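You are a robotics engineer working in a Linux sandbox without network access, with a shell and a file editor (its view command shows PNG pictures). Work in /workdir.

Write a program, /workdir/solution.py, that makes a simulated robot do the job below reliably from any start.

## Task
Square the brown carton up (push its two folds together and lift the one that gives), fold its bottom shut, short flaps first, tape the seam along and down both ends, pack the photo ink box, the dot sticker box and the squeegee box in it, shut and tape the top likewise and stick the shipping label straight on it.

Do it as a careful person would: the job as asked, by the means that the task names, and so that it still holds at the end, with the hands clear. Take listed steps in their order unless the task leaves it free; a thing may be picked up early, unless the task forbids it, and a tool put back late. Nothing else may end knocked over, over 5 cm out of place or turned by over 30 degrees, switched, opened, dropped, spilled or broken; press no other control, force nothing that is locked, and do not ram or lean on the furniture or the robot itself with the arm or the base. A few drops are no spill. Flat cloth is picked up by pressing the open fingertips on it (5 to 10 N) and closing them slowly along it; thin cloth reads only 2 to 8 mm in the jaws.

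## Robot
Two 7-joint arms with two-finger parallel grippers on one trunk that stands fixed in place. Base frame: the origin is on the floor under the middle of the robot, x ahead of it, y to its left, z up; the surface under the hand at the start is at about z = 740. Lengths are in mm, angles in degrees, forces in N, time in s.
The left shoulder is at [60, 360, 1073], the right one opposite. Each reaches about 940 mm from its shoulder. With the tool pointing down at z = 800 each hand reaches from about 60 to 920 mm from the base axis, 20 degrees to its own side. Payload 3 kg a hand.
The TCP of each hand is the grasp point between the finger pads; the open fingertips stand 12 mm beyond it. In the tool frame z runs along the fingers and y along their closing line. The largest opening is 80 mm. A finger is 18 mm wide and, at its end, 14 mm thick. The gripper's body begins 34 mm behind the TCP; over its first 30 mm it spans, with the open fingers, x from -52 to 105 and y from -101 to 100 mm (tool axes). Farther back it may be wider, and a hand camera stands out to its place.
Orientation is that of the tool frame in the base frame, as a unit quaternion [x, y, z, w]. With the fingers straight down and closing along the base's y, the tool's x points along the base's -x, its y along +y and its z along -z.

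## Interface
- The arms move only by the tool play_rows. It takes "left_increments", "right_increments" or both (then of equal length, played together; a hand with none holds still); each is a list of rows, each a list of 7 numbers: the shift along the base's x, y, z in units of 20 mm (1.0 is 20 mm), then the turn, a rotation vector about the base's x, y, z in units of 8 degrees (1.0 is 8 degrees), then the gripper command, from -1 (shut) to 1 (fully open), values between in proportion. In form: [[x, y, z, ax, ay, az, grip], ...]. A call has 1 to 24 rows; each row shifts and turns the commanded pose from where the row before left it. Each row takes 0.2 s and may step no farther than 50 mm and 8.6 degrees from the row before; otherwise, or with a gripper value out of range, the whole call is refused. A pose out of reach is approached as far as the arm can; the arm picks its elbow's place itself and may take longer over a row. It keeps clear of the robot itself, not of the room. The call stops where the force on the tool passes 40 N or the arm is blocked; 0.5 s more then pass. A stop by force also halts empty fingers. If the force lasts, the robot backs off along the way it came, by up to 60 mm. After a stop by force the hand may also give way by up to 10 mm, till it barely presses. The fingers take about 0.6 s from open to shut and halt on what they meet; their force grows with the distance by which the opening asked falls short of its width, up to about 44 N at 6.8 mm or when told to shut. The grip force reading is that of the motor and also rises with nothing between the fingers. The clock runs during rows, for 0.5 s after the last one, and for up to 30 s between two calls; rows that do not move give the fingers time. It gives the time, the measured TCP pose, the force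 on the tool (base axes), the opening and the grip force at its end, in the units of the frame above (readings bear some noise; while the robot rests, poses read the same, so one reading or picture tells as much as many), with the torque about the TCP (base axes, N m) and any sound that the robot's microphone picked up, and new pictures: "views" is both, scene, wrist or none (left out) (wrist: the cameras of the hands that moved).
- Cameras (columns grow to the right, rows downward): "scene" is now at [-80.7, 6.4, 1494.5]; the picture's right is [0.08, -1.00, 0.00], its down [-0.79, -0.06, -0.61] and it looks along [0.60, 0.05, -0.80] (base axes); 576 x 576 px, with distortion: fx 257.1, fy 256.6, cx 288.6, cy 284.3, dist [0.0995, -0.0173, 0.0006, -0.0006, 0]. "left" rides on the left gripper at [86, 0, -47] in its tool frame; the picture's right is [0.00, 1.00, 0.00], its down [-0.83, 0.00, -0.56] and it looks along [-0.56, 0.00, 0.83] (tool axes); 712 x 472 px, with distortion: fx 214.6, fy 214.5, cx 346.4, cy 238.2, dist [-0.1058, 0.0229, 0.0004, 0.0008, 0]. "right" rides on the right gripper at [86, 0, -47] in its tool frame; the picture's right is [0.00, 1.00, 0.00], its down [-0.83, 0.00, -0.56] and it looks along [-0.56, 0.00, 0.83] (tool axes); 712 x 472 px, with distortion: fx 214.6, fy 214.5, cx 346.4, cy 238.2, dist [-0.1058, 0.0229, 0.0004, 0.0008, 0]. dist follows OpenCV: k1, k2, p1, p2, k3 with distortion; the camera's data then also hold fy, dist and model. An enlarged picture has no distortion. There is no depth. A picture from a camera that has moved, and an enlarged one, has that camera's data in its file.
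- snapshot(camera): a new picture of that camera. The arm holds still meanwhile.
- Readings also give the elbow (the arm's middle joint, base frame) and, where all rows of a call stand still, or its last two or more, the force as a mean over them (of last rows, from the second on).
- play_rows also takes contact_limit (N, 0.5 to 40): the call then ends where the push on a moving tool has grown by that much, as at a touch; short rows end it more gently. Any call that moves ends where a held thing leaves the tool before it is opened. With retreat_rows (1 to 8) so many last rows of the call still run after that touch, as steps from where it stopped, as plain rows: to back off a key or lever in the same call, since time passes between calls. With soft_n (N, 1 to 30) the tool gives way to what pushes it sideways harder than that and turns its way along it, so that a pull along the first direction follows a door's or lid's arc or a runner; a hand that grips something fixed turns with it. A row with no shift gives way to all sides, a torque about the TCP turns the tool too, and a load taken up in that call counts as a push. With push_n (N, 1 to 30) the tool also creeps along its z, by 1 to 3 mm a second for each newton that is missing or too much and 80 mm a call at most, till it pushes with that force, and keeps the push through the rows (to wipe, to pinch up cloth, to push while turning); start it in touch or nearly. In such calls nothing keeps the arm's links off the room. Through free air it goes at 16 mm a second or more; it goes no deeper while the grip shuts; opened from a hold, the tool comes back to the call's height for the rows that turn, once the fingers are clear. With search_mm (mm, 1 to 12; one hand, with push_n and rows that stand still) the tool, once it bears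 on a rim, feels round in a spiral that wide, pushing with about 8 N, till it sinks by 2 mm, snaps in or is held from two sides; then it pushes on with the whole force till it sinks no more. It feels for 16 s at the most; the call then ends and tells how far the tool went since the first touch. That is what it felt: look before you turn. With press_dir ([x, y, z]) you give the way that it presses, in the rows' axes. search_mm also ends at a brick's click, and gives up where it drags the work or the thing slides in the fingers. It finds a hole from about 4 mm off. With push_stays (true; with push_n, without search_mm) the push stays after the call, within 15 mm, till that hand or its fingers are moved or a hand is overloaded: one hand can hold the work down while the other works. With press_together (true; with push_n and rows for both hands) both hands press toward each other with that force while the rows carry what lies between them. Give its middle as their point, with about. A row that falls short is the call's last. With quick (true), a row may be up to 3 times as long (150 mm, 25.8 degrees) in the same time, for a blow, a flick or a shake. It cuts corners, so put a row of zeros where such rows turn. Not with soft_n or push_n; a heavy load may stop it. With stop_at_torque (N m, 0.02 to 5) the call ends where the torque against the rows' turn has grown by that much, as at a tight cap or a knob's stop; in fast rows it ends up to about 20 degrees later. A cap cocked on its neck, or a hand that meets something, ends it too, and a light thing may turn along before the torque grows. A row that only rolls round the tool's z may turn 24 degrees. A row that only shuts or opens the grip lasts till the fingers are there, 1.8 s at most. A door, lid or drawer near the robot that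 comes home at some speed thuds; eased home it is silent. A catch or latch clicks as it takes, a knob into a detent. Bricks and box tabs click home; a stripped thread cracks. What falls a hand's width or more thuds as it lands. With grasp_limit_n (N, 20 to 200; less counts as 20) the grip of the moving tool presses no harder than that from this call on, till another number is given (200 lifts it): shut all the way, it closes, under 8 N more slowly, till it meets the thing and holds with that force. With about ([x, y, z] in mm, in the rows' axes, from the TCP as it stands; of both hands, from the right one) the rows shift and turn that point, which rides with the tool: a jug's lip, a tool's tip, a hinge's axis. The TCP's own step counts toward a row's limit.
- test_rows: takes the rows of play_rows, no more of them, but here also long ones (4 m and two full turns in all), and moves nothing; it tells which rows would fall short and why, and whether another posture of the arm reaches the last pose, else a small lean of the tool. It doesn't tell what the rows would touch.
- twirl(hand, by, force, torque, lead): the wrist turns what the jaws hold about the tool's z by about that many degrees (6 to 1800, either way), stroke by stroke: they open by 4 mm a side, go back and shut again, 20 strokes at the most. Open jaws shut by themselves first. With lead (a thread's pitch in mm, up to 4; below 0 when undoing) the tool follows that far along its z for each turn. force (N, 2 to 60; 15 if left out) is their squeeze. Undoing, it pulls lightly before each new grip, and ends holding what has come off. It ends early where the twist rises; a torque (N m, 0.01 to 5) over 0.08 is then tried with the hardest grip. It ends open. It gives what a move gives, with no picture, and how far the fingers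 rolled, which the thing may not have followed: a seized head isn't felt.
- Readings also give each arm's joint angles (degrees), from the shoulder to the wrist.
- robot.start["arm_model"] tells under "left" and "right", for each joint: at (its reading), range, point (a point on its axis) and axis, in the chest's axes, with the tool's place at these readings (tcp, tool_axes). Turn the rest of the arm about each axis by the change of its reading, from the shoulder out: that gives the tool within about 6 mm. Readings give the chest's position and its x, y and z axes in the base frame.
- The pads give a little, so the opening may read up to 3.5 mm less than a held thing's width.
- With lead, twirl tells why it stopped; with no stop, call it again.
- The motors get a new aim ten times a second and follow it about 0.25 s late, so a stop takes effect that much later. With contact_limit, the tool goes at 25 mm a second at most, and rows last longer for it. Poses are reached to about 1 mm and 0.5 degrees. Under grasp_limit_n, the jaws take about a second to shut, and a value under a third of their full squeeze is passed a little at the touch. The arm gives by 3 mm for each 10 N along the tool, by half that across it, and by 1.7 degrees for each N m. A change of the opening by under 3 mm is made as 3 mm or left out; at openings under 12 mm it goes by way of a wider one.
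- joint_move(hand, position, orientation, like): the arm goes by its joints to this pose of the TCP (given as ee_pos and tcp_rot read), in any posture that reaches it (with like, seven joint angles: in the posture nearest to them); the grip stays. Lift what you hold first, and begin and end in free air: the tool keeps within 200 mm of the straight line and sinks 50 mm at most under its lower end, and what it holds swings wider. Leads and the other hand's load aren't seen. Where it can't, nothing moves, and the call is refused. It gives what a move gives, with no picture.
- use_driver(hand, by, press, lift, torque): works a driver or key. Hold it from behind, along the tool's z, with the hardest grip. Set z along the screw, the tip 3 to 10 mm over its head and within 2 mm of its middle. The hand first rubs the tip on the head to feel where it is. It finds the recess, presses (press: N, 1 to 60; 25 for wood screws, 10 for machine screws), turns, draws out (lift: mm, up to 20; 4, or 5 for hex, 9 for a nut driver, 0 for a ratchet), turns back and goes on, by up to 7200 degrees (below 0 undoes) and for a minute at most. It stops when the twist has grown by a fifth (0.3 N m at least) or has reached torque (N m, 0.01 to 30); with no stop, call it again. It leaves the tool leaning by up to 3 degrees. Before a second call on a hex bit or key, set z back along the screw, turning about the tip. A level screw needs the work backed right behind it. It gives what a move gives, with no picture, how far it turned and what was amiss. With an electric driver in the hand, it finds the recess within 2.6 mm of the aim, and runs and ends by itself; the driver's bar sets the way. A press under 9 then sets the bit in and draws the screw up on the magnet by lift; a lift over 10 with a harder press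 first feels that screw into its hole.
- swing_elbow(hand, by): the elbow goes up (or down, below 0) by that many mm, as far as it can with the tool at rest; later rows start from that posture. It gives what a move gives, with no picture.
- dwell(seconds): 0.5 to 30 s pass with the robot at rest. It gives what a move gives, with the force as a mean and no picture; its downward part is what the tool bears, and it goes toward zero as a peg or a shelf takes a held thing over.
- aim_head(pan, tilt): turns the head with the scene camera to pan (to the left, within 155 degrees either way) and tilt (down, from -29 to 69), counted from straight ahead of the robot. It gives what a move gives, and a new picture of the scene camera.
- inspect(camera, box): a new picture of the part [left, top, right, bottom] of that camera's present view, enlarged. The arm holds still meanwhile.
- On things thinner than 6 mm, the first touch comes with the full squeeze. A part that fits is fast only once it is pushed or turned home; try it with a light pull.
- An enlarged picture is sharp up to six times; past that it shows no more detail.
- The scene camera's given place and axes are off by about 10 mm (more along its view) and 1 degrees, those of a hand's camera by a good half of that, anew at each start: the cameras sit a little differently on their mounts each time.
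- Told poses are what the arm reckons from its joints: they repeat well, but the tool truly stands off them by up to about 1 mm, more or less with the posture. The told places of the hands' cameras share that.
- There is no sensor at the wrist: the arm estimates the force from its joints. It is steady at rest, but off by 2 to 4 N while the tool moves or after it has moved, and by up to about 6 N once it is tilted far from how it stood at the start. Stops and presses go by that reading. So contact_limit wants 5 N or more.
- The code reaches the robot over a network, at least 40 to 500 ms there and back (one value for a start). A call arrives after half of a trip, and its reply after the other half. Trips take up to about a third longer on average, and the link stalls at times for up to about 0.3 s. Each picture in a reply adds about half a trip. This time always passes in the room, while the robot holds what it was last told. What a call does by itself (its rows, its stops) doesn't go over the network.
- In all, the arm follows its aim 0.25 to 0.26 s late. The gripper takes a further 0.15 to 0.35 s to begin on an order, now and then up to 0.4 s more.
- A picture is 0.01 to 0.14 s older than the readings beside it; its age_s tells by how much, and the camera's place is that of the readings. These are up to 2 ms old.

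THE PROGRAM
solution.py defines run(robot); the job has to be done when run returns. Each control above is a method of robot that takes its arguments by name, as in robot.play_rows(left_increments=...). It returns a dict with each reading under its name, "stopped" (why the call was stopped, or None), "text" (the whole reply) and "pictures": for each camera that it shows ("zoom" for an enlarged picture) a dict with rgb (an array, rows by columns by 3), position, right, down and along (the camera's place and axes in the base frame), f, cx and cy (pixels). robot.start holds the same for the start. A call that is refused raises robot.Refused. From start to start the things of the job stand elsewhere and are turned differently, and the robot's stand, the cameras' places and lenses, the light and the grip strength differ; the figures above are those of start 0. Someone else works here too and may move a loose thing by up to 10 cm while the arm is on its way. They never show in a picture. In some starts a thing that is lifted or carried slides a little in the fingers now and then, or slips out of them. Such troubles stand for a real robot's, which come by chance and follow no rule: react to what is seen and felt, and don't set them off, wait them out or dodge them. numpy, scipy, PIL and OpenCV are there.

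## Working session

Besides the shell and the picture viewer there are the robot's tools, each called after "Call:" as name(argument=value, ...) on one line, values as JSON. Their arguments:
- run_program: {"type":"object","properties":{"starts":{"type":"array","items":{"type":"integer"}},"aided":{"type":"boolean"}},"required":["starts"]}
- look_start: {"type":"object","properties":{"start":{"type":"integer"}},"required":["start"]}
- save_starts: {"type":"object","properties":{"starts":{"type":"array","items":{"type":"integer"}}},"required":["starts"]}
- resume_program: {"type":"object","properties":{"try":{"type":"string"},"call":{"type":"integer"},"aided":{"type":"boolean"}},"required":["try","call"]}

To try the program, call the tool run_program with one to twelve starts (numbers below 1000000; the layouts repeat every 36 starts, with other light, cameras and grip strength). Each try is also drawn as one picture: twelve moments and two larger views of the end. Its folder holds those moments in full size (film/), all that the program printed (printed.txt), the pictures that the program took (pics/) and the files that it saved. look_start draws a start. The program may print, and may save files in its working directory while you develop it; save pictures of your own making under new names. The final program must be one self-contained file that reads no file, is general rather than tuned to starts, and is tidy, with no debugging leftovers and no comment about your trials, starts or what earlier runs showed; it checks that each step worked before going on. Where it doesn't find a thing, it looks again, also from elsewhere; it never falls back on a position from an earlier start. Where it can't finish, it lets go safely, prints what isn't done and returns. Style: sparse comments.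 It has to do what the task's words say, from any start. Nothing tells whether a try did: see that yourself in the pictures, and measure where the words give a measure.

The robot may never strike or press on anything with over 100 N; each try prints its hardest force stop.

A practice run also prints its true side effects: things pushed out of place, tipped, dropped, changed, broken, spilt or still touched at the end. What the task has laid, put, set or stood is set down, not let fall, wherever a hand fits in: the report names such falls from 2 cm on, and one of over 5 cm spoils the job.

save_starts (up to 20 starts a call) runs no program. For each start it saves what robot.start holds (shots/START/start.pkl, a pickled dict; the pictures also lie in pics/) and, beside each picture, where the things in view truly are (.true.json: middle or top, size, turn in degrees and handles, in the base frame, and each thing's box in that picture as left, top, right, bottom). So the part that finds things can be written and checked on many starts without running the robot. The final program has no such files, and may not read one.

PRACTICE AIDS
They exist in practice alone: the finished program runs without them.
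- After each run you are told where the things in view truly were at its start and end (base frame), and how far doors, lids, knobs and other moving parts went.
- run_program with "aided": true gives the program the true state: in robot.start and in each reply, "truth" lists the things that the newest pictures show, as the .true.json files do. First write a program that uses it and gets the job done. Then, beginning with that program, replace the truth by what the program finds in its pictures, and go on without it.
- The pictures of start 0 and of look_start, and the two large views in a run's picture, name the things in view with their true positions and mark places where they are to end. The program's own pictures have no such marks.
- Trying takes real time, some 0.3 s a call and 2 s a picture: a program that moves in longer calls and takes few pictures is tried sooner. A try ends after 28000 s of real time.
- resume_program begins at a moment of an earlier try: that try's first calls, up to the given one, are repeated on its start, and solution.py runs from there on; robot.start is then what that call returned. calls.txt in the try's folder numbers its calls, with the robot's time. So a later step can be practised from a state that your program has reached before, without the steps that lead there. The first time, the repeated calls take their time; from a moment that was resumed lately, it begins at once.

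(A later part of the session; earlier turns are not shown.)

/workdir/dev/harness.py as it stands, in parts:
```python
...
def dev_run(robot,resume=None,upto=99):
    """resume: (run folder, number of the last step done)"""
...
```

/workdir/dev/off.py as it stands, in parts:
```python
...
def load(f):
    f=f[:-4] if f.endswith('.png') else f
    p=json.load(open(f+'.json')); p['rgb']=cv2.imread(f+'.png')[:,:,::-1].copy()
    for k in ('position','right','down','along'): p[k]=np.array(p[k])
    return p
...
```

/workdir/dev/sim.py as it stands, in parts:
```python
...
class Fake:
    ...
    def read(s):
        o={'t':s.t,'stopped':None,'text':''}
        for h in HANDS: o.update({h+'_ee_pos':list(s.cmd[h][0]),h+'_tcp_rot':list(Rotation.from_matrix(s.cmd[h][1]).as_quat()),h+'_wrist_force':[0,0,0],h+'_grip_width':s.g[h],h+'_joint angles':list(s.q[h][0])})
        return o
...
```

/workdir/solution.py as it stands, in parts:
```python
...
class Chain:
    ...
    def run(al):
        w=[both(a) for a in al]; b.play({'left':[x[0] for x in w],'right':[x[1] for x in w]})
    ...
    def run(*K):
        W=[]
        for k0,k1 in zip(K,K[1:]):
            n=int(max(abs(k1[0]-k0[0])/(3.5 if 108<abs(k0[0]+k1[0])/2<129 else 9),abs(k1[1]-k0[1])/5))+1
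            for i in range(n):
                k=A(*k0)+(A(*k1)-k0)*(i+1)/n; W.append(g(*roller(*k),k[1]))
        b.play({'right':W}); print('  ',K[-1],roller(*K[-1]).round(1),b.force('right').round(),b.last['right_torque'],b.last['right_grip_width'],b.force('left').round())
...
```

```bash
cd /workdir; cat src/50_tape.py src/60_pack.py src/70_label.py src/90_run.py
```

```text
    def move_gun(self,goal):
        """Slides the gun along the table by the end of its handle."""
        gun=self.gun; bot=self.bot
        def path(tilt,roll):
            ends=[g.grasp(-30,tilt,False,roll) for g in (gun,goal)]
            return [shifted(ends[0],-90*ends[0][1][:,2]),*ends,shifted(ends[1],-90*ends[1][1][:,2])]
        paths=[path(*p) for p in ((35,0),(45,0),(45,-10),(45,-18),(45,-26))]
        plan,path=bot.best([(right_only(p),p) for p in paths if bot.spare(right_only(p))>10 or p is paths[-1]],self.ceiling); bot.enter(plan)
        bot.go(dict(right=path[1]),step=20); bot.grip('right',0)
        bot.go(dict(right=shifted(path[2],0,0)),step=12); bot.grip('right',60); bot.go(dict(right=path[3]))
        gun.middle,gun.yaw=goal.middle,goal.yaw; self.eye.gun(gun)
    def take_gun(self):
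        bot=self.bot; gun=self.gun; self.eye.gun(gun)
        for pull in range(0,161,10):
            goal=Gun(gun.middle-(self.along*0.5+self.back*0.87)*pull,gun.yaw)
            if bot.arm['right'].spare(goal.grasp())>(25 if pull else 12): break
        if pull: self.move_gun(goal)
        def path():
            grasp=gun.grasp(); back=heading(gun.yaw)
            return right_only([shifted(grasp,Z*110-back*40),shifted(grasp,Z*40),grasp,shifted(grasp,Z*30,0),shifted(grasp,Z*280-back*120,0)])
        bot.enter(bot.best([(path()+tape_steps(self.carton,Gun.GRIP),0),(path(),0)],self.ceiling)[0])
        self.eye.gun(gun); steps=path()
        bot.go(steps[1]); bot.go(steps[2],step=15); bot.grip('right',0); bot.go(steps[3],step=4); bot.go(steps[4],step=30)
        bot.arm['right'].load=(np.array([Gun.ROLL,Gun.ROLLER])-Gun.GRIP[0])@Gun.GRIP[1]
    def roll(self,*keys):
        poses=[]
        for a,b in zip(keys,keys[1:]):
            n=int(max(abs(b[0]-a[0])/(3.5 if 108<abs(a[0]+b[0])/2<129 else 9),abs(b[1]-a[1])/5))+1
            poses+=[roller_hand(self.carton,self.grip,*(vec(*a)+(vec(*b)-a)*i/n)) for i in range(1,n+1)]
        self.bot.play(right_only(poses))
    def tape(self):
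        """One strip: up the right end, along the seam and down the left end, where it is torn off."""
        bot=self.bot; k=self.carton
        def gun(*where): return dict(right=gun_hand(k,self.grip,*where))
        bot.ready(tape_steps(k,self.grip),self.ceiling); self.eye.held_gun(self)
        bot.go(gun(-135,-55,100))
        self.roll((-185,100,-6,0),(-184,100,0,0),(-183,100,4.5,0))
        self.roll((-183,100,4.5),(-128.5,100,4.5))
        self.roll((-128.5,100,4.5),(-118,90,4.5),(-108.5,80,9),(-40,80,11))
        bot.go(dict(left=straddle_hand(k,25))); bot.go(dict(left=beside_hand(k,20))); bot.go(dict(left=beside_hand(k,-8)),step=8)
        self.roll((-40,80,11),(60,78,11),(108.5,76,10))
        corner=[(119,9,75),(124,9,73),(130,11,68),(135,13,60),(136,10,52),(135,6,44),(134,2,38),(132,-2,34),(128,-3,34),(124,-3,34),(120,-3,34),(117,-3,34),(114.5,-3,34)]
        bot.play([gun(*p) for p in corner])
        self.roll((138,34,7),(186,34,7))
        for where in ((140,-45,40),(195,-10,55),(170,70,75),(-60,90,90)): bot.go(gun(*where),swing=6)
        bot.go(dict(left=shifted(beside_hand(k,100),k.left*130)))
    def park_gun(self):
        bot=self.bot; axes=spin(self.gun.yaw)
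        rest=self.gun.middle+Z*30.5+axes@self.grip[0],axes@self.grip[1],0; over=shifted(rest,Z*110-axes[:,0]*40)
        bot.ready(right_only([shifted(rest,Z*250-axes[:,0]*120),over,rest]),self.ceiling)
        bot.go(dict(right=over)); bot.go(dict(right=shifted(rest,Z*30)),step=25); bot.go(dict(right=rest),step=8)
        bot.grip('right',60); bot.go(dict(right=shifted(over,0,60)))
        bot.arm['right'].load=np.array([(0,0,-150)]*2); self.grip=Gun.GRIP; self.eye.carton(self.carton)
    def return_gun(self):
        self.eye.gun(self.gun)
        if norm(self.gun.middle-self.gun_home.middle)>15: self.move_gun(self.gun_home)

    def flip(self):
        """Clamps the carton by its ends and turns it over onto the packing place."""
        k=self.carton; bot=self.bot; yaw=k.yaw+(k.skew-90)/2
        def work(c): return [flare_hands(c,long,a) for long in (0,1) for a in (-12,95)]+[short_hands(c,-98,20),clamp_hands(c.middle+Z*85,c.yaw,180,-36,-20)]
        goal=self.choose((410,120),lambda spot:Carton(spot,self.outward(spot)+PAR['py'],'upright',90),work,turns=(0,-8))
        def before(squeeze): return clamp_hands(k.middle+Z*100,yaw,0,46,squeeze)
        def after(squeeze,z=0): return clamp_hands(goal.middle+Z*(85+z),goal.yaw,180,-36,squeeze)
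        def choice(mid,mid_yaw,way):
            carry=[clamp_hands(k.middle+(mid-k.middle)*x*x+Z*(100+110*x),yaw+(mid_yaw-yaw)*x,0,46-10*x,6) for x in ease(10)]
            carry+=[clamp_hands(mid+Z*210,mid_yaw,way*180*x,36-66*x,6) for x in ease(27)]
            carry+=[clamp_hands(goal.middle+(mid-goal.middle)*x*x+Z*(94+116*x),goal.yaw+(mid_yaw-goal.yaw)*x,180,6*x-36,6) for x in 1-ease(11)]
            return [before(-20),before(0)]+carry[::3]+[after(0),after(-40,120)],carry
        mids=[(k.middle+goal.middle)/2+vec(x,0,0) for x in (0,-50)]
        plan,carry=bot.best((choice(mid,self.outward(mid)+a,way) for a,way in PAR['flip'] for mid in mids),self.ceiling); bot.enter(plan)
        bot.go(before(0),step=10); bot.go(before(6),step=3); bot.play(carry)
        bot.go(after(4),step=3); bot.go(after(-5),step=5); bot.go(after(-30,30)); bot.go(after(-40,120))
        self.carton=goal; self.eye.carton(goal)

    def flare(self):
        """Bends all four top flaps outward, opposite ones together, so that a hand gets down to the floor."""
        k=self.carton; bot=self.bot
        for long in (0,1):
            def hands(*args): return flare_hands(k,long,*args)
            bot.ready([hands(-12,40),hands(-12),hands(60),hands(118)],self.ceiling)
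            bot.go(hands(-12),step=25)
            bot.play([hands(a) for a in 130*ease(14)-12]); bot.play([hands(a) for a in 118-75*ease(7)]); bot.go(hands(43,100))
            k.flaps[2*long:2*long+2]=-62
        bot.go(dict(left=shifted(bot.aim['left'],k.left*230+Z*30))); self.eye.carton(k)

    def slide(self):
        """Clamps the packed carton and slides it to the taping place."""
        k=self.carton; bot=self.bot; goal=self.taping_place('upright',k.flaps)
        def hands(x,squeeze,z=0): return clamp_hands(k.middle+(goal.middle-k.middle)*x+Z*(70+z),k.yaw+(goal.yaw-k.yaw)*x,180,-46,squeeze)
        bot.ready([hands(0,-20),hands(0,0),hands(1,0),hands(1,-30,130)],self.ceiling)
        bot.go(hands(0,0),step=10); bot.go(hands(0,4),step=3); bot.go(hands(1,4),step=20); bot.go(hands(1,-5),step=5); bot.go(hands(1,-30,130))
        self.carton=goal; self.eye.carton(goal)

    def reach_for(self,h,block,grasp):
        """The way out from a grasp that has the most room, and that room."""
        things=self.carton.plates()+self.others(block)+self.bot.room; away=unit(block.middle-self.carton.middle); ways=[]
        for slant in (0*Z,away*0.5,-grasp[1][:,2]*(1,1,0)):
            gap=clearance([shifted(grasp,(Z+slant)*z) for z in (0,30,60,90,120)],things)
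            ways.append((min(gap,12,hand_points(grasp)[-len(PALM):,2].min()-TABLE),Z+slant))
            if gap>=12: break
        return max(ways,key=lambda way:way[0])
    def pick(self,h,block,how,out):
        bot=self.bot; was=block.yaw; self.eye.block(block,h); grasp=block_hand(block,how[0]+block.yaw-was,*how[1:])
        bot.go({h:shifted(grasp,out*35)}); bot.go({h:grasp},step=15); bot.grip(h,0); bot.go({h:shifted(grasp,out*120,0)},step=30)
    def pack(self,name):
        """The ink box goes to the left end, tipped so that the hand stays in the middle; the others are stacked beside it."""
        k=self.carton; bot=self.bot; block=self.blocks[name]
        along,roll,base={'photo ink box':(60,24,7),'dot sticker box':(0,0,3.5),'squeegee box':(0,0,41.5)}[name]
        length,width,height=block.size; tipped=turn(k.far,roll); choices=[]
        for (tilt,offset),yaw in itertools.product(((14,5),(22,12)),block.yaw+np.arange(0,360,90 if length<65 else 180)):
            R=tipped@lean(k.far,tilt,False); middle=k.middle+k.left*along+Z*(base+width/2*sin(roll)+height/2*cos(roll))
            put=middle+tipped@(Z*(height/2-14)+k.far*offset)-12*R[:,2],R,0
            grasp=block_hand(block,yaw,tilt,offset); gap,out=self.reach_for('right',block,grasp)
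            path=[shifted(grasp,out*120),grasp,shifted(grasp,out*120,0),shifted(grasp,out*120+Z*60,0),shifted(put,Z*160),put]
            if gap>5 and bot.arm['right'].spare(grasp)>12: choices.append((gap,(yaw,tilt,offset),out,path))
        choices.sort(key=lambda c:-c[0])
        plan,choice=bot.best([(right_only(c[-1][:n]),c) for n in (6,4) for c in choices],self.ceiling)
        if not plan or plan.score<4: return False
        bot.enter(plan); self.pick('right',block,*choice[1:3]); put=choice[-1][-1]; del self.blocks[name]
        bot.ready(right_only([shifted(put,Z*160),put]),self.ceiling+25); self.eye.held_block(block)
        bot.go(dict(right=shifted(put,Z*40)),step=30); bot.go(dict(right=put),step=10,contact_limit=6)
        bot.grip('right',width+14); bot.go(dict(right=shifted(bot.aim['right'],Z*60)),step=20); bot.go(dict(right=shifted(put,Z*160,80)))
        self.eye.packed(block); return True
    def restage(self,block):
        """Brings a box that can't be packed from where it lies to a better place, with either hand."""
        bot=self.bot; things=self.carton.plates()+self.others(block); spots=[]; choices=[]
        for along,back,yaw in itertools.product(range(60,181,20),range(70,291,30),(0,-25,25)):
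            there=Block(block.name,self.place(along,back),self.carton.yaw+90+yaw)
            gap=clearance([shifted(block_hand(there,there.yaw,14),Z*z) for z in (0,60,120)],things)
            gap=min([gap]+[box.distance(there.middle+shell(-there.size/2,there.size/2,20)@spin(there.yaw).T+Z*20).min() for box in things])
            spots.append((min(gap,20)-abs(yaw)/10-norm(vec(along-120,back-170))/30,there))
        there=max(spots,key=lambda s:s[0])[1]
        for h,flip,tilt,roll,low,offset in itertools.product(HANDS,(0,180),(0,15,30,42),(0,-10,10),(False,True),(0,-20,20)):
            how=block.yaw+flip,tilt,offset*(block.size[0]>65),roll,low; grasp=block_hand(block,*how); spare=bot.arm[h].spare(grasp)
            if spare>8:
                gap,out=self.reach_for(h,block,grasp)
                if gap>3: choices.append((gap+min(spare,25)/2-abs(roll)/3-abs(offset)/10-tilt/20,h,how,out))
        def steps(h,how,out,flip):
            grasp=block_hand(block,*how); put=block_hand(there,there.yaw+flip,how[1],how[2],0,how[4])
            path=[shifted(grasp,out*120),grasp,shifted(grasp,out*120,0),shifted(grasp,out*120+Z*60,0),shifted(put,Z*180,0),shifted(put,Z*2,0)]
            away={OTHER[h]:self.aside() if h=='right' else shifted(self.gun.grasp(),Z*280-self.back*150)}
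            return [{h:path[0],**away}]+[{h:p} for p in path[1:]],(h,how,out,path,clearance([put],things))
        ranked=(steps(*c[1:],flip) for c in sorted(choices,key=lambda c:-c[0])[:14] for flip in (0,180))
        plan,choice=bot.best((c for c in ranked if c[1][-1]>3),self.ceiling)
        if not plan: raise Trouble(f'the {block.name} is out of reach')
        h,how,out,path,_=choice; bot.enter(plan); self.pick(h,block,how,out)
        bot.go({h:path[3]}); bot.go({h:path[4]},step=35); bot.go({h:shifted(path[5],Z*30)},step=30); bot.go({h:path[5]},step=8,contact_limit=6)
        bot.grip(h,80); bot.go({h:shifted(path[4],0,80)}); block.middle,block.yaw=there.middle,there.yaw
    def pack_all(self):
        for name in ITEMS:
            for _ in range(3):
                if norm(self.bot.aim['left'][0]-self.aside()[0])>1: self.bot.ready([dict(left=self.aside())],self.ceiling)
                self.eye.block(self.blocks[name],'right')
                if self.pack(name): break
                self.restage(self.blocks[name])

    def label(self):
        """Peels the label off the feeder by its free end and lays it along the near top flap."""
        k=self.carton; bot=self.bot; feeder=self.blocks['feeder']; self.eye.block(feeder); plans=[]
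        def pinch(point,toward,pitch,side,opening=0):
            z=toward*cos(pitch)-Z*sin(pitch); return point-12*z,frame(z,side*np.cross(Z,toward)),opening
        def fetch(side,x,z,opening=0):
            toward=heading(feeder.yaw+90); return pinch(feeder.middle+toward*(x-82)+Z*(LABEL_HEIGHT+z),toward,40,side,opening)
        def lay(side,along,z,pitch=45,opening=0): return pinch(k.at(along,-34,z),-k.left,pitch,side,opening)
        def press(along,z): return tip(k.at(along,-34,z),lean(k.left,25),30)
        for side in (1,-1):
            steps=[dict(left=fetch(side,-20,0,40),right=press(-120,120)),dict(left=fetch(side,16,0)),dict(left=fetch(side,-40,170)),dict(left=lay(side,60,130)),dict(left=lay(side,39,12)),dict(right=press(-45,0))]
            plans.append((bot.plan(steps,self.ceiling),side))
        plan,side=max(plans,key=lambda x:x[0].value); bot.enter(plan)
        bot.go(dict(left=fetch(side,16,0,40)),step=10); bot.go(dict(left=fetch(side,16,5)),hold=3)
        for x,z in ((12,12),(4,24),(-6,42),(-25,72)): bot.go(dict(left=fetch(side,x,z)),step=8)
        bot.go(dict(left=fetch(side,-40,170)),step=20); bot.go(dict(left=lay(side,60,130)),step=30,swing=6)
        self.eye.label(self,'held')
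        for along,z,pitch in ((20,100,40),(8,78,40),(14,66,40),(26,45,40),(36,25,42),(39,14,45)):
            bot.go(dict(left=lay(side,along,z,pitch)),step=8); self.eye.label(self,(along,z))
        bot.go(dict(right=press(-40,25))); bot.go(dict(right=press(-40,-2)),step=6); self.eye.label(self,'pressed')
        bot.go(dict(right=press(-10,-2)),step=6); self.eye.label(self,'pressed')
        bot.go(dict(left=lay(side,39,22,45,16)),hold=2); self.eye.label(self,'open')
        bot.go(dict(left=lay(side,80,24,45,16)),step=6); self.eye.label(self,'out')
        bot.go(dict(left=lay(side,160,120,45,16)))
        bot.go(dict(right=press(54,-2)),step=8); bot.go(dict(right=press(30,100))); self.eye.label(self,'done')

PAR=dict(dy=-12,py=-5,flip=[(-37,1),(-25,1),(-50,1),(-37,-1),(-25,-1),(-12,1),(-12,-1)])
```

```bash
cd /workdir; cat dev/harness.py dev/sim.py dev/ed.py dev/mont.py dev/mk.sh; ls runs | tail -8; ls runs/057*
```

```text
import json,pickle,time,copy,traceback
T00=time.time()
LAYOUTS=json.load(open('/workdir/dev/layouts.json'))
def note(*a):
    with open('dev.txt','a') as f: print(*a,file=f)
def rr(v,n=0): return np.round(np.asarray(v,float),n).tolist() if n else np.round(np.asarray(v,float)).astype(int).tolist()
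def things(r):
    t=r.get('truth',[]); t=t['things'] if isinstance(t,dict) else t
    return {x['name']:x for x in t}
class Count:
    def __init__(s,r,n): s.r=r; s.n=n; s.start=r.start; s.Refused=r.Refused; s.truth={}; s.fresh={}
    def __getattr__(s,k):
        f=getattr(s.r,k)
        def g(**kw):
            try: x=f(**kw)
            except s.Refused as e: note(s.n,k,'REFUSED',e); raise
            s.n+=1; s.fresh.update(things(x) if x.get('pictures') else {})
            if 'left_ee_pos' in x:
                hs=[h for h in HANDS if h+'_increments' in kw or kw.get('hand')==h]
                who=[q.name+':%d'%q.lineno for q in traceback.extract_stack() if q.name in STAGE_NAMES][-1:]
                note(s.n,k[:4],'t%.0f'%x['t'],*who,*['%s%s F%s w%.1f q%s'%(h[0],rr(x[h+'_ee_pos']),rr(x[h+'_wrist_force']),x[h+'_grip_width'],rr(x[h+'_joint angles'])) for h in hs],x.get('heard',''),x['stopped'] or '')
            return x
        return g
def true_carton(T,k):
    """Best effort reading of the truth into a copy of the carton."""
    k=copy.deepcopy(k); g=lambda n:T.get('brown carton '+n); c=T.get('brown carton')
    if g('left wall'): k.skew=g('left wall')['now']
    elif g('back wall'): k.skew=180-g('back wall')['now']
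    sk=k.skew
    if c: k.yaw+=wrap(c['yaw']-k.yaw,180)
    u,v=-k.left,k.far
    if k.stance=='lying':
        if c: k.middle=on_table(c['centre'])
        return k
    sg=1 if k.stance=='inverted' else -1
    if sg<0: k.skew=180-sk
    side=75*(u*cos(k.skew)+v*sin(k.skew))+1.75*v; est=[]
    if c: est.append(on_table(c['centre'])+sg*side)
    if g('back wall'): est.append(on_table(g('back wall')['centre'])-sg*side)
    if est: k.middle=np.mean(est,0)
    end='bottom' if sg>0 else 'top'
    for i,n in enumerate(('left','right','back','front') if sg>0 else ('left','right','front','back')):
        if g('%s %s flap'%(n,end)): k.flaps[i]=g('%s %s flap'%(n,end))['now']
    return k
def say(k): return '%s %s yaw%.1f sk%.0f %s'%(k.stance[:3],rr(k.middle[:2],1),k.yaw,k.skew,rr(k.flaps))
class TruthEye:
    def __init__(s,bot): s.bot=bot; s.scene=None
    def shoot(s,tag,P,half,hands=HANDS,guess=None):
        r=s.bot.robot; r.fresh={}; pics={}
        if s.scene is None: s.scene={a:v for a,v in r.snapshot(camera='scene')['pictures']['scene'].items() if a!='rgb'}
        u,v=project(s.scene,P); m=half*s.scene['f']/norm(P-s.scene['position'])
        pics['zoom']=r.inspect(camera='scene',box=[int(u-m),int(v-m),int(u+m),int(v+m)])['pictures']['zoom']
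        for h in hands: pics[h]=r.snapshot(camera=h)['pictures'][h]
        pickle.dump(dict(tag=tag,pics=pics,truth=r.fresh,guess=guess,last={a:v for a,v in s.bot.last.items() if a not in('pictures','truth')}),open('look%03d.pkl'%r.n,'wb'))
        return r.fresh
    def survey(s,job):
        T=things(s.bot.robot.start); f=T['label feeder']['centre'][:2]+T['squeegee box']['centre'][:2]
        L=min(LAYOUTS,key=lambda l:norm(vec(*l['feeder'][:2],*l['squeegee'][:2])-f)); fill(job,L)
    def carton(s,k):
        T=s.shoot('carton',k.middle+Z*90,260,guess=dict(k.__dict__)); t=true_carton(T,k); note('   carton',say(t),'| moved',rr(t.middle[:2]-k.middle[:2]),rr(t.yaw-k.yaw),'tilt',T.get('brown carton',{}).get('tilt')); k.__dict__.update(t.__dict__)
    def block(s,b,h='left'):
        T=s.shoot('block',b.middle+Z*20,150,(h,),dict(b.__dict__)); t=T.get('label feeder' if b.name=='feeder' else b.name)
        if t: note('  ',b.name,'moved',rr(on_table(t['centre'])-b.middle),rr(wrap(t['yaw']-b.yaw,180))); b.middle=on_table(t['centre']); b.yaw+=wrap(t['yaw']-b.yaw,180)
    def gun(s,g):
        t=s.shoot('gun',g.middle+heading(g.yaw)*90+Z*30,220,('right',),dict(g.__dict__)).get('red tape gun'); note('   gun',t,rr(g.middle))
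        if t: g.yaw=t['yaw']; g.middle=on_table(t['centre'])-spin(g.yaw)@GUN_MIDDLE
    def held_gun(s,job):
        p=s.bot.pose('right'); note('   held gun',s.shoot('held gun',p[0]-Z*100,200).get('red tape gun'))
    def held_block(s,b): note('   held',s.shoot('held',s.bot.pose('right')[0],150,('right',)).get(b.name))
    def packed(s,b): note('   packed',s.shoot('packed',s.bot.pose('right')[0]-Z*150,200,('right',)).get(b.name))
    def label(s,job,tag):
        k=job.carton; t=s.shoot('label',k.at(0,0,30),150,('right',)).get('shipping label')
        note('   label',tag,t and (rr((vec(*t['centre'])-k.at(0,0))@np.column_stack([k.left,k.far,Z])),'yaw',t['yaw'],rr(k.yaw),'tilt',t['tilt'],rr(vec(*t['foot_top_z'])-TABLE-k.top)))
GUN_MIDDLE=vec(89,20,0)
def fill(job,L):
    job.corner=vec(*L['corner']); job.along,job.back=heading(-45),heading(45); job.carton=Carton(L['carton'],L['carton'][2])
    for n,a in zip(SIZES,('ink','dot','squeegee','feeder')): job.blocks[n]=Block(n,L[a],L[a][2])
    job.gun=Gun(job.corner+vec(622,-399,0),50); job.gun_home=copy.deepcopy(job.gun); job.grip=Gun.GRIP; job.furnish()
STEPS=['drag','open_up','stand','square','fold_short','fold_long','take_gun','tape','park_gun','flip','flare','pack_all','fold_short','slide','fold_long','take_gun','tape','park_gun','return_gun','label']
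STAGE_NAMES=set(STEPS)|{'pack','pick','move_gun','restage','roll'}
def project(pic,P):
    P=np.asarray(P,float); d=P-np.array(pic['position']); w=d@np.array(pic['along'])
    x,y=d@np.array(pic['right'])/w,d@np.array(pic['down'])/w
    k1,k2=pic.get('dist',np.zeros(5))[:2]; r=x*x+y*y; g=1+k1*r+k2*r*r
    return np.stack([pic['f']*x*g+pic['cx'],pic['f']*y*g+pic['cy']],-1)
def dev_run(robot,resume=None,upto=99):
    """resume: (run folder, number of the last step done)"""
    S=pickle.load(open('/workdir/runs/%s/step%02d.pkl'%resume,'rb')) if resume else None
    start=pickle.load(open('/workdir/shots/0/start.pkl','rb')) if resume else robot.start
    r=Count(robot,S['n'] if S else 0)
    if 'left_ee_pos' not in r.start: r.start=r.dwell(seconds=0.5)
    bot=Bot(r,start); job=Job(bot,TruthEye(bot))
    enter=bot.enter
    def loud(plan): note('   plan %.0f'%plan.score,plan.order,*['%s:%s%.0f'%(h[0],'g' if w.glide else 'j' if h in plan.entry else '-',w.score) for h,w in plan.ways.items()]); enter(plan)
    bot.enter=loud
    if S:
        mk={'Carton':Carton,'Gun':Gun,'Block':Block}
        def thaw(v):
            if isinstance(v,dict) and '_c' in v: o=mk[v['_c']].__new__(mk[v['_c']]); o.__dict__.update({a:b for a,b in v.items() if a!='_c'}); return o
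            return {a:thaw(b) for a,b in v.items()} if isinstance(v,dict) else v
        job.__dict__.update(thaw(S['job'])); bot.aim=S['aim']; job.eye.__dict__.update(S['eye']); job.furnish()
    else: job.eye.survey(job)
    def freeze(v):
        if isinstance(v,(Carton,Gun,Block)): return dict(v.__dict__,_c=type(v).__name__)
        return {a:freeze(b) for a,b in v.items()} if isinstance(v,dict) else v
    for i,name in enumerate(STEPS):
        if resume and i<=resume[1] or i>upto: continue
        try: getattr(job,name)()
        except Exception as e:
            print('ABORT',i,name,repr(e),[(q.name,q.lineno) for q in traceback.extract_tb(e.__traceback__)][1:]); job.eye.carton(job.carton); break
        pickle.dump(dict(n=r.n,aim=bot.aim,job=freeze({a:v for a,v in job.__dict__.items() if a not in('bot','eye')}),eye={a:v for a,v in job.eye.__dict__.items() if a!='bot'}),open('step%02d.pkl'%i,'wb'))
        note('==',i,name,'call',r.n,'real %.0f'%(time.time()-T00),say(job.carton))
    print('last step',i,'t',bot.last['t'],'real %.0f'%(time.time()-T00))
import glob,sys,os
exec(compile(''.join(open(f).read() for f in sorted(glob.glob('/workdir/src/*.py')))+open('/workdir/dev/harness.py').read(),'all','exec'))
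np.set_printoptions(precision=1,suppress=True,linewidth=200)
class Fake:
    class Refused(Exception): pass
    def __init__(s,n):
        s.start=pickle.load(open('/workdir/shots/%d/start.pkl'%n,'rb')); s.arm={h:Arm(s.start['arm_model'][h],np.array(s.start['chest position']),SIDE[h]) for h in HANDS}
        s.q={h:np.array(s.start[h+'_joint angles'])[None] for h in HANDS}; s.g={h:80 for h in HANDS}; s.t=0
        s.cmd={h:[x[0] for x in s.arm[h].forward(s.q[h])[:2]] for h in HANDS}; s.start=dict(s.start,**s.read()); s.job=None; s.reset()
    def reset(s): s.mg=99; s.gap=99; s.err=0; s.near=(99,''); s.jm=0; s.scores=[]
    def read(s):
        o={'t':s.t,'stopped':None,'text':''}
        for h in HANDS: o.update({h+'_ee_pos':list(s.cmd[h][0]),h+'_tcp_rot':list(Rotation.from_matrix(s.cmd[h][1]).as_quat()),h+'_wrist_force':[0,0,0],h+'_grip_width':s.g[h],h+'_joint angles':list(s.q[h][0])})
        return o
    def play_rows(s,**kw):
        rows={h:np.array(kw[h+'_increments']) for h in HANDS if h+'_increments' in kw}; n=len(next(iter(rows.values())))
        for i in range(n):
            for h in rows:
                r=rows[h][i]; assert norm(r[:3])<=2.5 and norm(r[3:6])<=8.6/8,'step %s'%r
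                p,R=s.cmd[h]; s.cmd[h]=p+r[:3]*20,Rotation.from_rotvec(np.radians(r[3:6]*8)).as_matrix()@R; s.g[h]=(r[6]+1)*40
                s.q[h],e,st=s.arm[h].solve(s.cmd[h],s.q[h],2); s.err=max(s.err,e[0]); s.mg=min(s.mg,s.arm[h].comfort(s.q[h],st)[0])
                if (i%2 or i==n-1) and s.cmd[h][0][2]<960:
                    P=hand_points((*s.cmd[h],s.g[h])); s.near=min(s.near,(P[-len(PALM):,2].min()-TABLE,h[0]+'table'))
                    for b in s.job.blocks.values():
                        if b.name!=s.skip and norm(b.middle-s.cmd[h][0])<260: s.near=min(s.near,(b.box().distance(P).min(),h[0]+b.name[:3]))
                    if s.skip!='gun' and h=='right': s.near=min(s.near,(min(b.distance(P).min() for b in s.job.gun.boxes()),'gun'))
            s.t+=0.2
            if i%2 or i==n-1: s.gap=min(s.gap,apart(*[s.arm[h].balls(s.arm[h].forward(s.q[h])) for h in HANDS])*1.5+10)
        s.t+=0.8; return s.read()
    def joint_move(s,hand,position,orientation,like):
        s.q[hand]=np.array(like)[None]; s.cmd[hand]=vec(*position),Rotation.from_quat(orientation).as_matrix(); s.t+=4; s.jm+=1; return s.read()
class Blind:
    def __getattr__(s,k): return lambda *a,**kw:None
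def fake(n,steps=None,verbose=True):
    r=Fake(n); bot=Bot(r,r.start); job=r.job=Job(bot,Blind()); fill(job,LAYOUTS[n%36]); out=[]
    enter=bot.enter
    def loud(plan):
        r.scores.append('%.0f'%plan.score+('' if plan.score>=2.5 else '(%.0f,%.0f)'%tuple(w.score for w in plan.ways.values()))); plan.score=max(plan.score,0); enter(plan)
    bot.enter=loud; pick=job.pick; restage=job.restage
    def picking(h,block,*a): r.skip=block.name; pick(h,block,*a)
    def restaging(block):
        r.scores.append('re:'+block.name[:3])
        try: restage(block)
        except Trouble as e: r.scores.append('FAIL('); job.pack=lambda name:True
    job.pick=picking; job.restage=restaging
    for name in steps or STEPS:
        r.reset(); r.skip='gun' if 'gun' in name or name=='tape' else None; t0=time.time(); getattr(job,name)()
        bad=r.mg<4 or r.gap<10 or r.err>5 or r.near[0]<5 or any('(' in x for x in r.scores)
        line='%s[%s m%.0f g%.0f e%.0f %s%.0f j%d]'%(name,' '.join(r.scores),r.mg,r.gap,r.err,r.near[1],r.near[0],r.jm)
        if verbose: print('%s t%.0f cpu%.1f'%(line,r.t,time.time()-t0),rr(r.q['left'][0]),rr(r.q['right'][0]))
        if bad: out.append(line)
        if name in ('drag','stand','square','flip','slide'): d=job.carton.middle-job.corner; out.append('%s%d,%d,%d'%(name[:2],d@job.along,d@job.back,job.carton.yaw))
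    return out,job
def setup(n):
    r=Fake(n); bot=Bot(r,r.start); job=r.job=Job(bot,Blind()); fill(job,LAYOUTS[n]); r.skip=None; return job,bot
def limits(bot,h,poses,q=None):
    arm=bot.arm[h]
    if q is None:
        Q=arm.postures(poses[0],bot.joints(h)); _,sc,tr=arm.follow(poses,Q); q=Q[np.minimum(sc,bot.free(tr)).argmax()]
    q=q[None]; w={}
    for i,p in enumerate(poses):
        q,e,st=arm.solve(p,q,2); el=st[2][0,3]; m=np.minimum(q-arm.low,arm.high-q)[0]
        for k,v in [('q%d'%(j+1),m[j]) for j in range(7)]+[('elz',(el[2]-930)/5),('pole',(norm(el[:2]-(-110,0))-160)/3),('room',bot.free(arm.balls(st)[:,None])[0]),('err',99 if e[0]<5 else -50)]:
            w[k]=min(w.get(k,(999,)),(v,i))
    return ' '.join('%s:%.0f@%d%%'%(k,v,100*i/len(poses)) for k,(v,i) in sorted(w.items(),key=lambda x:x[1])[:3] if v<25)
NAMES='l3 l3 l3 l4 l4 l4 l5 l5 l5b l5b l6 l6 l7 l7 l7 h h h h cam blk'.split()
def pair(a,b):
    d=(norm(a[:,:,None]-b[:,None])-Arm.RADII[:,None]-Arm.RADII)[:,:-2,:-2]; i,j,k=np.unravel_index(d.argmin(),d.shape)
    return '%.0f@%d%%:%s-%s'%(d.min(),100*i/len(a),NAMES[j],NAMES[k])
PAR.update(eval('dict(%s)'%os.environ.get('PAR','')))
if __name__=='__main__':
    if len(sys.argv)==2: fake(int(sys.argv[1]))
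    else:
        from multiprocessing import Pool
        ns=list(range(36)) if sys.argv[1]=='all' else [int(a) for a in sys.argv[1].split(',')]
        def one(n): return fake(n,STEPS[:int(sys.argv[2])+1],False)[0]
        for n,o in zip(ns,Pool(2).map(one,ns,1)): print(n,rr(LAYOUTS[n]['corner'][:2]),*o)
def sub(f,a,b,n=None):
    import glob
    f=glob.glob('/workdir/src/%s*'%f)[0] if f[0].isdigit() else '/workdir/'+f
    s=open(f).read(); assert a in s,(f,a); open(f,'w').write(s.replace(a,b))
def between(f,a,b,new):
    import glob
    f=glob.glob('/workdir/src/%s*'%f)[0] if f[0].isdigit() else '/workdir/'+f
    s=open(f).read(); i=s.index(a); j=s.index(b,i+1) if b else len(s); open(f,'w').write(s[:i]+new+s[j:])
import sys,glob
from PIL import Image, ImageDraw
# mont.py cols width files...
cols=int(sys.argv[1]); w=int(sys.argv[2]); fs=[f for a in sys.argv[3:] for f in sorted(glob.glob(a))]
ims=[Image.open(f).convert('RGB') for f in fs]
ims=[i.resize((w,int(i.height*w/i.width)),Image.LANCZOS) for i in ims]
rows=[ims[i:i+cols] for i in range(0,len(ims),cols)]
H=[max(i.height for i in r) for r in rows]
W=Image.new('RGB',(cols*w,sum(H))); y=0;k=0
for r,h in zip(rows,H):
    for j,i in enumerate(r):
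        W.paste(i,(j*w,y)); ImageDraw.Draw(W).text((j*w+3,y+3),fs[k].split('/')[-1],fill=(255,255,0)); k+=1
    y+=h
W.save('/workdir/pics/m.png'); print(W.size,len(fs))
cd /workdir; cat st/*.py > p.py; cat dev/lib0.py dev/kin.py dev/cam.py dev/plan.py dev/col.py p.py > solution.py; python3 -m py_compile solution.py && echo built
054_start1
055_start1
056_start1
057_start1
058_start0
058_start11
058_start3
058_start9
calls.txt
film
film.png
log.jsonl
pics
printed.txt
solution.py
test.pkl
```

```bash
cd /workdir; cat > dev/build.py <<'E'
import sys,glob,py_compile
src=''.join(open(f).read() for f in sorted(glob.glob('/workdir/src/*.py')))+open('/workdir/dev/harness.py').read()
open('/workdir/solution.py','w').write(src+'\ndef run(robot): dev_run(robot,%s)\n'%(sys.argv[1] if len(sys.argv)>1 else ''))
py_compile.compile('/workdir/solution.py',doraise=True); print('built')
E
python3 dev/build.py; cat runs/058_start0/printed.txt | tail -20; python3 -c "
import json
L=json.load(open('dev/layouts.json'))
for i,l in enumerate(L): print(i,[round(x) for x in l['corner'][:2]],end='; ')
"
```

```text
built
Traceback (most recent call last):
  File "solution.py", line 631, in run
    stages(robot,[drag,opening,stand,grab,square])
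    ~~~~~~^^^^^^^^^^^^^^^^^^^^^^^^^^^^^^^^^^^^^^^^
  File "solution.py", line 179, in stages
    if f(b,S) is False: break
       ~^^^^^
  File "solution.py", line 292, in drag
    T=things(b.r.start); S['O']=O=A(*min(json.load(open('/workdir/dev/layouts.json')),key=lambda l:np.linalg.norm(A(*l[0])-T['brown carton']['centre'][:2]))[2],740)
                                                   ~~~~^^^^^^^^^^^^^^^^^^^^^^^^^^^^^
FileNotFoundError: [Errno 2] No such file or directory: '/workdir/dev/layouts.json'
0 [205, -23]; 1 [205, -165]; 2 [205, -165]; 3 [240, 83]; 4 [240, -59]; 5 [205, -94]; 6 [311, 12]; 7 [205, -23]; 8 [205, -94]; 9 [346, -23]; 10 [240, 12]; 11 [240, -129]; 12 [276, -94]; 13 [205, -94]; 14 [276, -23]; 15 [205, -23]; 16 [205, -23]; 17 [205, -23]; 18 [240, 12]; 19 [240, 12]; 20 [311, -129]; 21 [276, -94]; 22 [205, -94]; 23 [276, -94]; 24 [311, -59]; 25 [276, -94]; 26 [240, -129]; 27 [240, -59]; 28 [276, -94]; 29 [240, -59]; 30 [240, -129]; 31 [276, -94]; 32 [240, -129]; 33 [240, -129]; 34 [276, -94]; 35 [205, 47]; 
```

Call:
run_program(starts=[1,0], aided=true)

```text
start 1: the program ran to its end; ended at 156 s after 98 calls; force stops 0; side effects: order back bottom is still touched; order front bottom is still touched; order gun is still touched; picture: runs/059_start1/film.png
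truly, at the start (base frame, mm): brown carton middle [562.0, -244.0, 742.0], turned -45.0 degrees; photo ink box middle [346.0, -192.0, 761.0], turned -134.0 degrees; brown carton inside top [531.0, -275.0, 818.0], turned -45.0 degrees; dot sticker box middle [436.0, -50.0, 759.0], turned -100.0 degrees; squeegee box middle [716.0, -85.0, 752.0], turned 94.0 degrees; shipping label middle [548.0, 11.0, 815.0], turned -45.0 degrees; label feeder middle [566.0, 29.0, 777.0], turned -45.0 degrees; brown carton back bottom flap middle [605.0, -413.0, 751.0], turned to 0.0 degrees (shut 90.0, open 0.0); brown carton front bottom flap middle [499.0, -307.0, 742.0], turned to 0.0 degrees (shut 90.0, open 0.0); brown carton left bottom flap middle [481.0, -283.0, 748.0], turned to 0.0 degrees (shut 90.0, open 0.0); brown carton left top flap middle [601.0, -163.0, 748.0], turned to 0.0 degrees (shut 90.0, open 0.0); brown carton back wall middle [668.0, -350.0, 751.0], turned to 178.0 degrees (shut 90.0, open 0.0); brown carton front top flap middle [625.0, -181.0, 742.0], turned to 0.0 degrees (shut 90.0, open 0.0); light switch rocker middle [872.0, 165.0, 1193.0], turned to 7.0 degrees (shut -7.0, open 7.0); brown carton left wall middle [541.0, -223.0, 748.0], turned to 2.0 degrees (shut 90.0, open 0.0); carton leaflet middle [915.0, -40.0, 873.0], turned -45.0 degrees
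truly, at the end (base frame, mm): brown carton middle [483.0, -312.0, 866.0], turned -63.0 degrees; photo ink box middle [346.0, -192.0, 761.0], turned -134.0 degrees; brown carton inside top [552.0, -277.0, 911.0], turned -63.0 degrees; dot sticker box middle [436.0, -50.0, 759.0], turned -100.0 degrees; squeegee box middle [716.0, -85.0, 752.0], turned 94.0 degrees; shipping label middle [548.0, 11.0, 815.0], turned -45.0 degrees; brown carton left bottom flap middle [521.0, -219.0, 913.0], turned to 90.0 degrees (shut 90.0, open 0.0); brown carton back bottom flap middle [589.0, -265.0, 917.0], turned to 90.3 degrees (shut 90.0, open 0.0); brown carton front bottom flap middle [517.0, -295.0, 917.0], turned to 90.3 degrees (shut 90.0, open 0.0); brown carton left wall middle [505.0, -185.0, 866.0], turned to 87.4 degrees (shut 90.0, open 0.0); red tape gun middle [800.0, -572.0, 1048.0], turned 50.0 degrees; brown carton back wall middle [623.0, -248.0, 866.0], turned to 92.6 degrees (shut 90.0, open 0.0); brown carton right bottom flap middle [586.0, -340.0, 913.0], turned to 90.0 degrees (shut 90.0, open 0.0); brown carton left top flap middle [505.0, -185.0, 781.0], turned to 0.0 degrees (shut 90.0, open 0.0); brown carton right wall middle [602.0, -375.0, 866.0], turned to 87.4 degrees (shut 90.0, open 0.0); brown carton back top flap middle [622.0, -249.0, 778.0], turned to 2.5 degrees (shut 90.0, open 0.0)
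truly, parts that move: brown carton back bottom flap turns from 90 (shut) to 0 (open) degrees: 0 at the start, -2 to 90.3 on the way, 90.3 at the end; brown carton front bottom flap turns from 90 (shut) to 0 (open) degrees: 0 at the start, -2 to 90.3 on the way, 90.3 at the end; brown carton left bottom flap turns from 90 (shut) to 0 (open) degrees: 0 at the start, -3.1 to 127.5 on the way, 90 at the end; brown carton left top flap turns from 90 (shut) to 0 (open) degrees: 0 at the start, 0 to 0 on the way, 0 at the end; brown carton back wall turns from 90 (shut) to 0 (open) degrees: 178 at the start, 48.9 to 178 on the way, 92.6 at the end; brown carton front top flap turns from 90 (shut) to 0 (open) degrees: 0 at the start, -0.5 to 2.1 on the way, 0.3 at the end; light switch rocker turns from -7 (shut) to 7 (open) degrees: 7 at the start, 7 to 7 on the way, 7 at the end; brown carton left wall turns from 90 (shut) to 0 (open) degrees: 2 at the start, 2 to 131.1 on the way, 87.4 at the end
ABORT 7 tape Trouble('it found no way there; nothing moved') [('tape', 562), ('ready', 280), ('loud', 806), ('enter', 265), ('swing', 269)]
last step 7 t 153.9 real 286

start 0: the program ran to its end; ended at 322 s after 197 calls; force stops 0; side effects: order dots was dropped, not set down; dot sticker box was let fall 16 cm into its place; picture: runs/059_start0/film.png
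truly, at the start (base frame, mm): brown carton middle [562.0, -103.0, 742.0], turned -45.0 degrees; photo ink box middle [336.0, -36.0, 761.0], turned -60.0 degrees; brown carton inside top [531.0, -134.0, 818.0], turned -45.0 degrees; dot sticker box middle [486.0, 30.0, 759.0], turned 152.0 degrees; squeegee box middle [645.0, 74.0, 752.0], turned -53.0 degrees; shipping label middle [548.0, 152.0, 815.0], turned -45.0 degrees; brown carton back bottom flap middle [605.0, -271.0, 751.0], turned to 0.0 degrees (shut 90.0, open 0.0); brown carton back wall middle [668.0, -209.0, 751.0], turned to 178.0 degrees (shut 90.0, open 0.0); brown carton front bottom flap middle [499.0, -165.0, 742.0], turned to 0.0 degrees (shut 90.0, open 0.0); label feeder middle [566.0, 170.0, 777.0], turned -45.0 degrees; brown carton left bottom flap middle [481.0, -141.0, 748.0], turned to 0.0 degrees (shut 90.0, open 0.0); brown carton left wall middle [541.0, -81.0, 748.0], turned to 2.0 degrees (shut 90.0, open 0.0); brown carton back top flap middle [731.0, -146.0, 751.0], turned to 0.0 degrees (shut 90.0, open 0.0); brown carton front top flap middle [625.0, -40.0, 742.0], turned to 0.0 degrees (shut 90.0, open 0.0); brown carton left top flap middle [601.0, -21.0, 748.0], turned to 0.0 degrees (shut 90.0, open 0.0); carton leaflet middle [915.0, 102.0, 873.0], turned -45.0 degrees
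truly, at the end (base frame, mm): brown carton middle [641.0, -180.0, 793.0], turned -55.0 degrees; photo ink box middle [539.0, -168.0, 768.0], turned 35.0 degrees; brown carton inside top [578.0, -223.0, 748.0], turned -55.0 degrees; dot sticker box middle [467.0, 61.0, 759.0], turned 141.0 degrees; squeegee box middle [645.0, 74.0, 752.0], turned -53.0 degrees; shipping label middle [548.0, 152.0, 815.0], turned -45.0 degrees; brown carton left top flap middle [498.0, -111.0, 857.0], turned to -62.5 degrees (shut 90.0, open 0.0); brown carton left wall middle [519.0, -138.0, 793.0], turned to 87.8 degrees (shut 90.0, open 0.0); label feeder middle [566.0, 170.0, 777.0], turned -45.0 degrees; brown carton front top flap middle [669.0, -161.0, 861.0], turned to -62.8 degrees (shut 90.0, open 0.0); brown carton left bottom flap middle [542.0, -168.0, 746.0], turned to 89.7 degrees (shut 90.0, open 0.0); brown carton back top flap middle [491.0, -291.0, 862.0], turned to -59.8 degrees (shut 90.0, open 0.0); brown carton front bottom flap middle [610.0, -201.0, 742.0], turned to 89.8 degrees (shut 90.0, open 0.0); brown carton back wall middle [518.0, -272.0, 792.0], turned to 92.2 degrees (shut 90.0, open 0.0); brown carton back bottom flap middle [549.0, -250.0, 742.0], turned to 89.8 degrees (shut 90.0, open 0.0); brown carton right bottom flap middle [618.0, -283.0, 746.0], turned to 89.7 degrees (shut 90.0, open 0.0)
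truly, parts that move: brown carton back bottom flap turns from 90 (shut) to 0 (open) degrees: 0 at the start, -2 to 90.3 on the way, 89.8 at the end; brown carton back wall turns from 90 (shut) to 0 (open) degrees: 178 at the start, 48.3 to 178 on the way, 92.2 at the end; brown carton front bottom flap turns from 90 (shut) to 0 (open) degrees: 0 at the start, -2.6 to 90.3 on the way, 89.8 at the end; brown carton left bottom flap turns from 90 (shut) to 0 (open) degrees: 0 at the start, -3.1 to 126.1 on the way, 89.7 at the end; brown carton left wall turns from 90 (shut) to 0 (open) degrees: 2 at the start, 2 to 131.7 on the way, 87.8 at the end; brown carton back top flap turns from 90 (shut) to 0 (open) degrees: 0 at the start, -116.7 to 2.8 on the way, -59.8 at the end; brown carton front top flap turns from 90 (shut) to 0 (open) degrees: 0 at the start, -122.1 to 2 on the way, -62.8 at the end; brown carton left top flap turns from 90 (shut) to 0 (open) degrees: 0 at the start, -122.9 to 0 on the way, -62.5 at the end
ABORT 11 pack_all Trouble('stopped in row 3 (right hand): the held thing left the tool; the commanded pose is now the measured one') [('pack_all', 682), ('pack', 648), ('ready', 280), ('loud', 806), ('enter', 261), ('go', 195), ('sweep', 194), ('play', 189)]
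last step 11 t 321.5 real 587
```

```bash
cd /workdir; cat runs/059_start0/dev.txt | cut -c1-230 | grep -v '^[0-9]* play' | head -120
```

```text
   plan 20 None l:g30 r:g30
   carton lyi [542.0, -173.0] yaw-50.0 sk2 [0, 0, 0, 0] | moved [1, 2] 1 tilt 0
== 0 drag call 10 real 23 lyi [542.0, -173.0] yaw-50.0 sk2 [0, 0, 0, 0]
   plan 20 ('left', 'right') l:j28 r:g30
11 join t14 open_up:469 l[462, -77, 858] F[2, -1, -1] w0.0 q[-8, 42, 57, 118, -54, 43, 32]  
   carton lyi [591.0, -232.0] yaw-50.0 sk39 [0, 0, 0, 0] | moved [-2, 2] 0 tilt 0
== 1 open_up call 23 real 59 lyi [591.0, -232.0] yaw-50.0 sk39 [0, 0, 0, 0]
   plan 14 ('left', 'right') l:j14 r:j15
25 join t38 stand:484 l[353, 182, 1060] F[1, 0, 2] w50.2 q[86, -71, -51, 160, -54, 70, 27]  
26 join t42 stand:484 r[497, -387, 972] F[1, 0, 1] w49.6 q[-47, 1, 19, 159, 111, 82, -71]  
   carton inv [575.5, -189.5] yaw-50.0 sk46 [0, 0, 0, 0] | moved [-1, -7] 0 tilt 90
== 2 stand call 37 real 102 inv [575.5, -189.5] yaw-50.0 sk46 [0, 0, 0, 0]
   plan 20 ('right', 'left') l:j20 r:g30
39 join t68 square:495 l[464, -144, 1038] F[1, 1, 0] w80.0 q[75, 9, -24, 123, 8, 21, -4]  
   carton inv [575.5, -189.5] yaw-50.0 sk46 [0, 0, 0, 0] | moved [0, 0] 0 tilt 90
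   carton inv [564.5, -149.0] yaw-56.0 sk87 [-2, -2, 0, 0] | moved [2, -2] 1 tilt 90
== 3 square call 56 real 157 inv [564.5, -149.0] yaw-56.0 sk87 [-2, -2, 0, 0]
   plan 20 None l:g30 r:g30
   carton inv [565.0, -149.5] yaw-57.0 sk87 [65, 66, 0, 0] | moved [0, 0] -1 tilt 90
== 4 fold_short call 63 real 174 inv [565.0, -149.5] yaw-57.0 sk87 [65, 66, 0, 0]
   plan 20 ('left', 'right') l:j21 r:j23
65 join t105 fold_long:517 l[626, -18, 1058] F[-2, -1, 1] w80.0 q[-18, 25, 50, 107, 34, 42, -89]  
66 join t106 fold_long:517 r[528, -174, 1037] F[0, 0, 1] w80.0 q[-30, -14, 50, 136, 17, 46, -24]  
   carton inv [565.0, -147.5] yaw-57.0 sk88 [90, 90, 90, -1] | moved [0, 2] 0 tilt 90
   carton inv [565.5, -148.0] yaw-56.0 sk87 [90, 90, 90, 87] | moved [0, 0] 1 tilt 90
   carton inv [563.0, -147.5] yaw-54.0 sk87 [90, 90, 90, 90] | moved [-2, 0] 2 tilt 90
== 5 fold_long call 86 real 231 inv [563.0, -147.5] yaw-54.0 sk87 [90, 90, 90, 90]
   gun None [827, -422, 740]
   plan 13 ('left', 'right') l:-30 r:j13
89 join t133 take_gun:548 r[824, -427, 964] F[0, 0, 1] w0.0 q[-53, 60, 63, 84, -33, 46, -45]  
   gun {'name': 'red tape gun', 'centre': [874.0, -339.0, 769.0], 'size': [307.0, 125.0, 58.0], 'yaw': 50.0, 'tilt': 0, 'foot_top_z': [740.0, 798.0], 'handles': [[827.0, -422.0, 769.0]]} [827, -422, 740]
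== 6 take_gun call 97 real 269 inv [563.0, -147.5] yaw-54.0 sk87 [90, 90, 90, 90]
   plan 12 ('left', 'right') l:-30 r:g12
   held gun {'name': 'red tape gun', 'centre': [692.0, -325.0, 1076.0], 'size': [307.0, 125.0, 58.0], 'yaw': 125.0, 'tilt': 90, 'foot_top_z': [915.0, 1236.0], 'handles': [[690.0, -322.0, 1171.0]]}
== 7 tape call 117 real 356 inv [563.0, -147.5] yaw-54.0 sk87 [90, 90, 90, 90]
   plan 20 ('left', 'right') l:-30 r:j22
118 join t188 park_gun:577 r[777, -485, 1021] F[0, 1, -3] w21.8 q[-64, 49, 64, 92, -22, 49, -53]  
   carton inv [550.0, -124.5] yaw-53.0 sk88 [90, 90, 90, 90] | moved [-13, 23] 1 tilt 90
== 8 park_gun call 126 real 384 inv [550.0, -124.5] yaw-53.0 sk88 [90, 90, 90, 90]
   plan 10 ('left', 'right') l:j10 r:g26
128 join t208 flip:598 l[466, -8, 982] F[-1, -1, -2] w0.0 q[113, 7, -65, 136, 109, 9, -109]  
   carton upr [580.5, -227.0] yaw-55.0 sk92 [0, 0, 0, 1] | moved [1, 1] -1 tilt 90
== 9 flip call 141 real 444 upr [580.5, -227.0] yaw-55.0 sk92 [0, 0, 0, 1]
   plan 20 None l:g20 r:g30
   plan 3 ('left', 'right') l:g28 r:g22
   carton upr [579.5, -226.0] yaw-55.0 sk92 [-62, -62, -63, -60] | moved [-1, 1] 0 tilt 90
== 10 flare call 160 real 498 upr [579.5, -226.0] yaw-55.0 sk92 [-62, -62, -63, -60]
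   plan 14 ('left', 'right') l:j14 r:-30
161 join t277 pack_all:680 l[353, 182, 1059] F[0, -1, 1] w79.6 q[86, -71, -51, 160, -54, 70, 27]  
   photo ink box moved [0, 0, 0] 0
   plan 14 ('left', 'right') l:-14 r:j15
164 join t281 pack:647 r[337, -38, 927] F[2, 0, 0] w80.0 q[-43, 32, 96, 143, -53, 63, -29]  
   photo ink box moved [0, 0, 0] 0
   plan 14 ('left', 'right') l:-14 r:g14
   held {'name': 'photo ink box', 'centre': [545.0, -177.0, 935.0], 'size': [105.0, 42.0, 42.0], 'yaw': 35.0, 'tilt': 24, 'foot_top_z': [907.0, 963.0]}
   packed {'name': 'photo ink box', 'centre': [539.0, -168.0, 768.0], 'size': [105.0, 42.0, 42.0], 'yaw': 35.0, 'tilt': 0, 'foot_top_z': [747.0, 790.0]}
   dot sticker box moved [0, 0, 0] 0
   plan 13 ('left', 'right') l:-13 r:g23
   dot sticker box moved [0, 0, 0] 0
   plan 13 ('left', 'right') l:-13 r:g30
   carton upr [579.5, -226.0] yaw-55.0 sk92 [-62, -62, -63, -60] | moved [0, 0] 0 tilt 90
```

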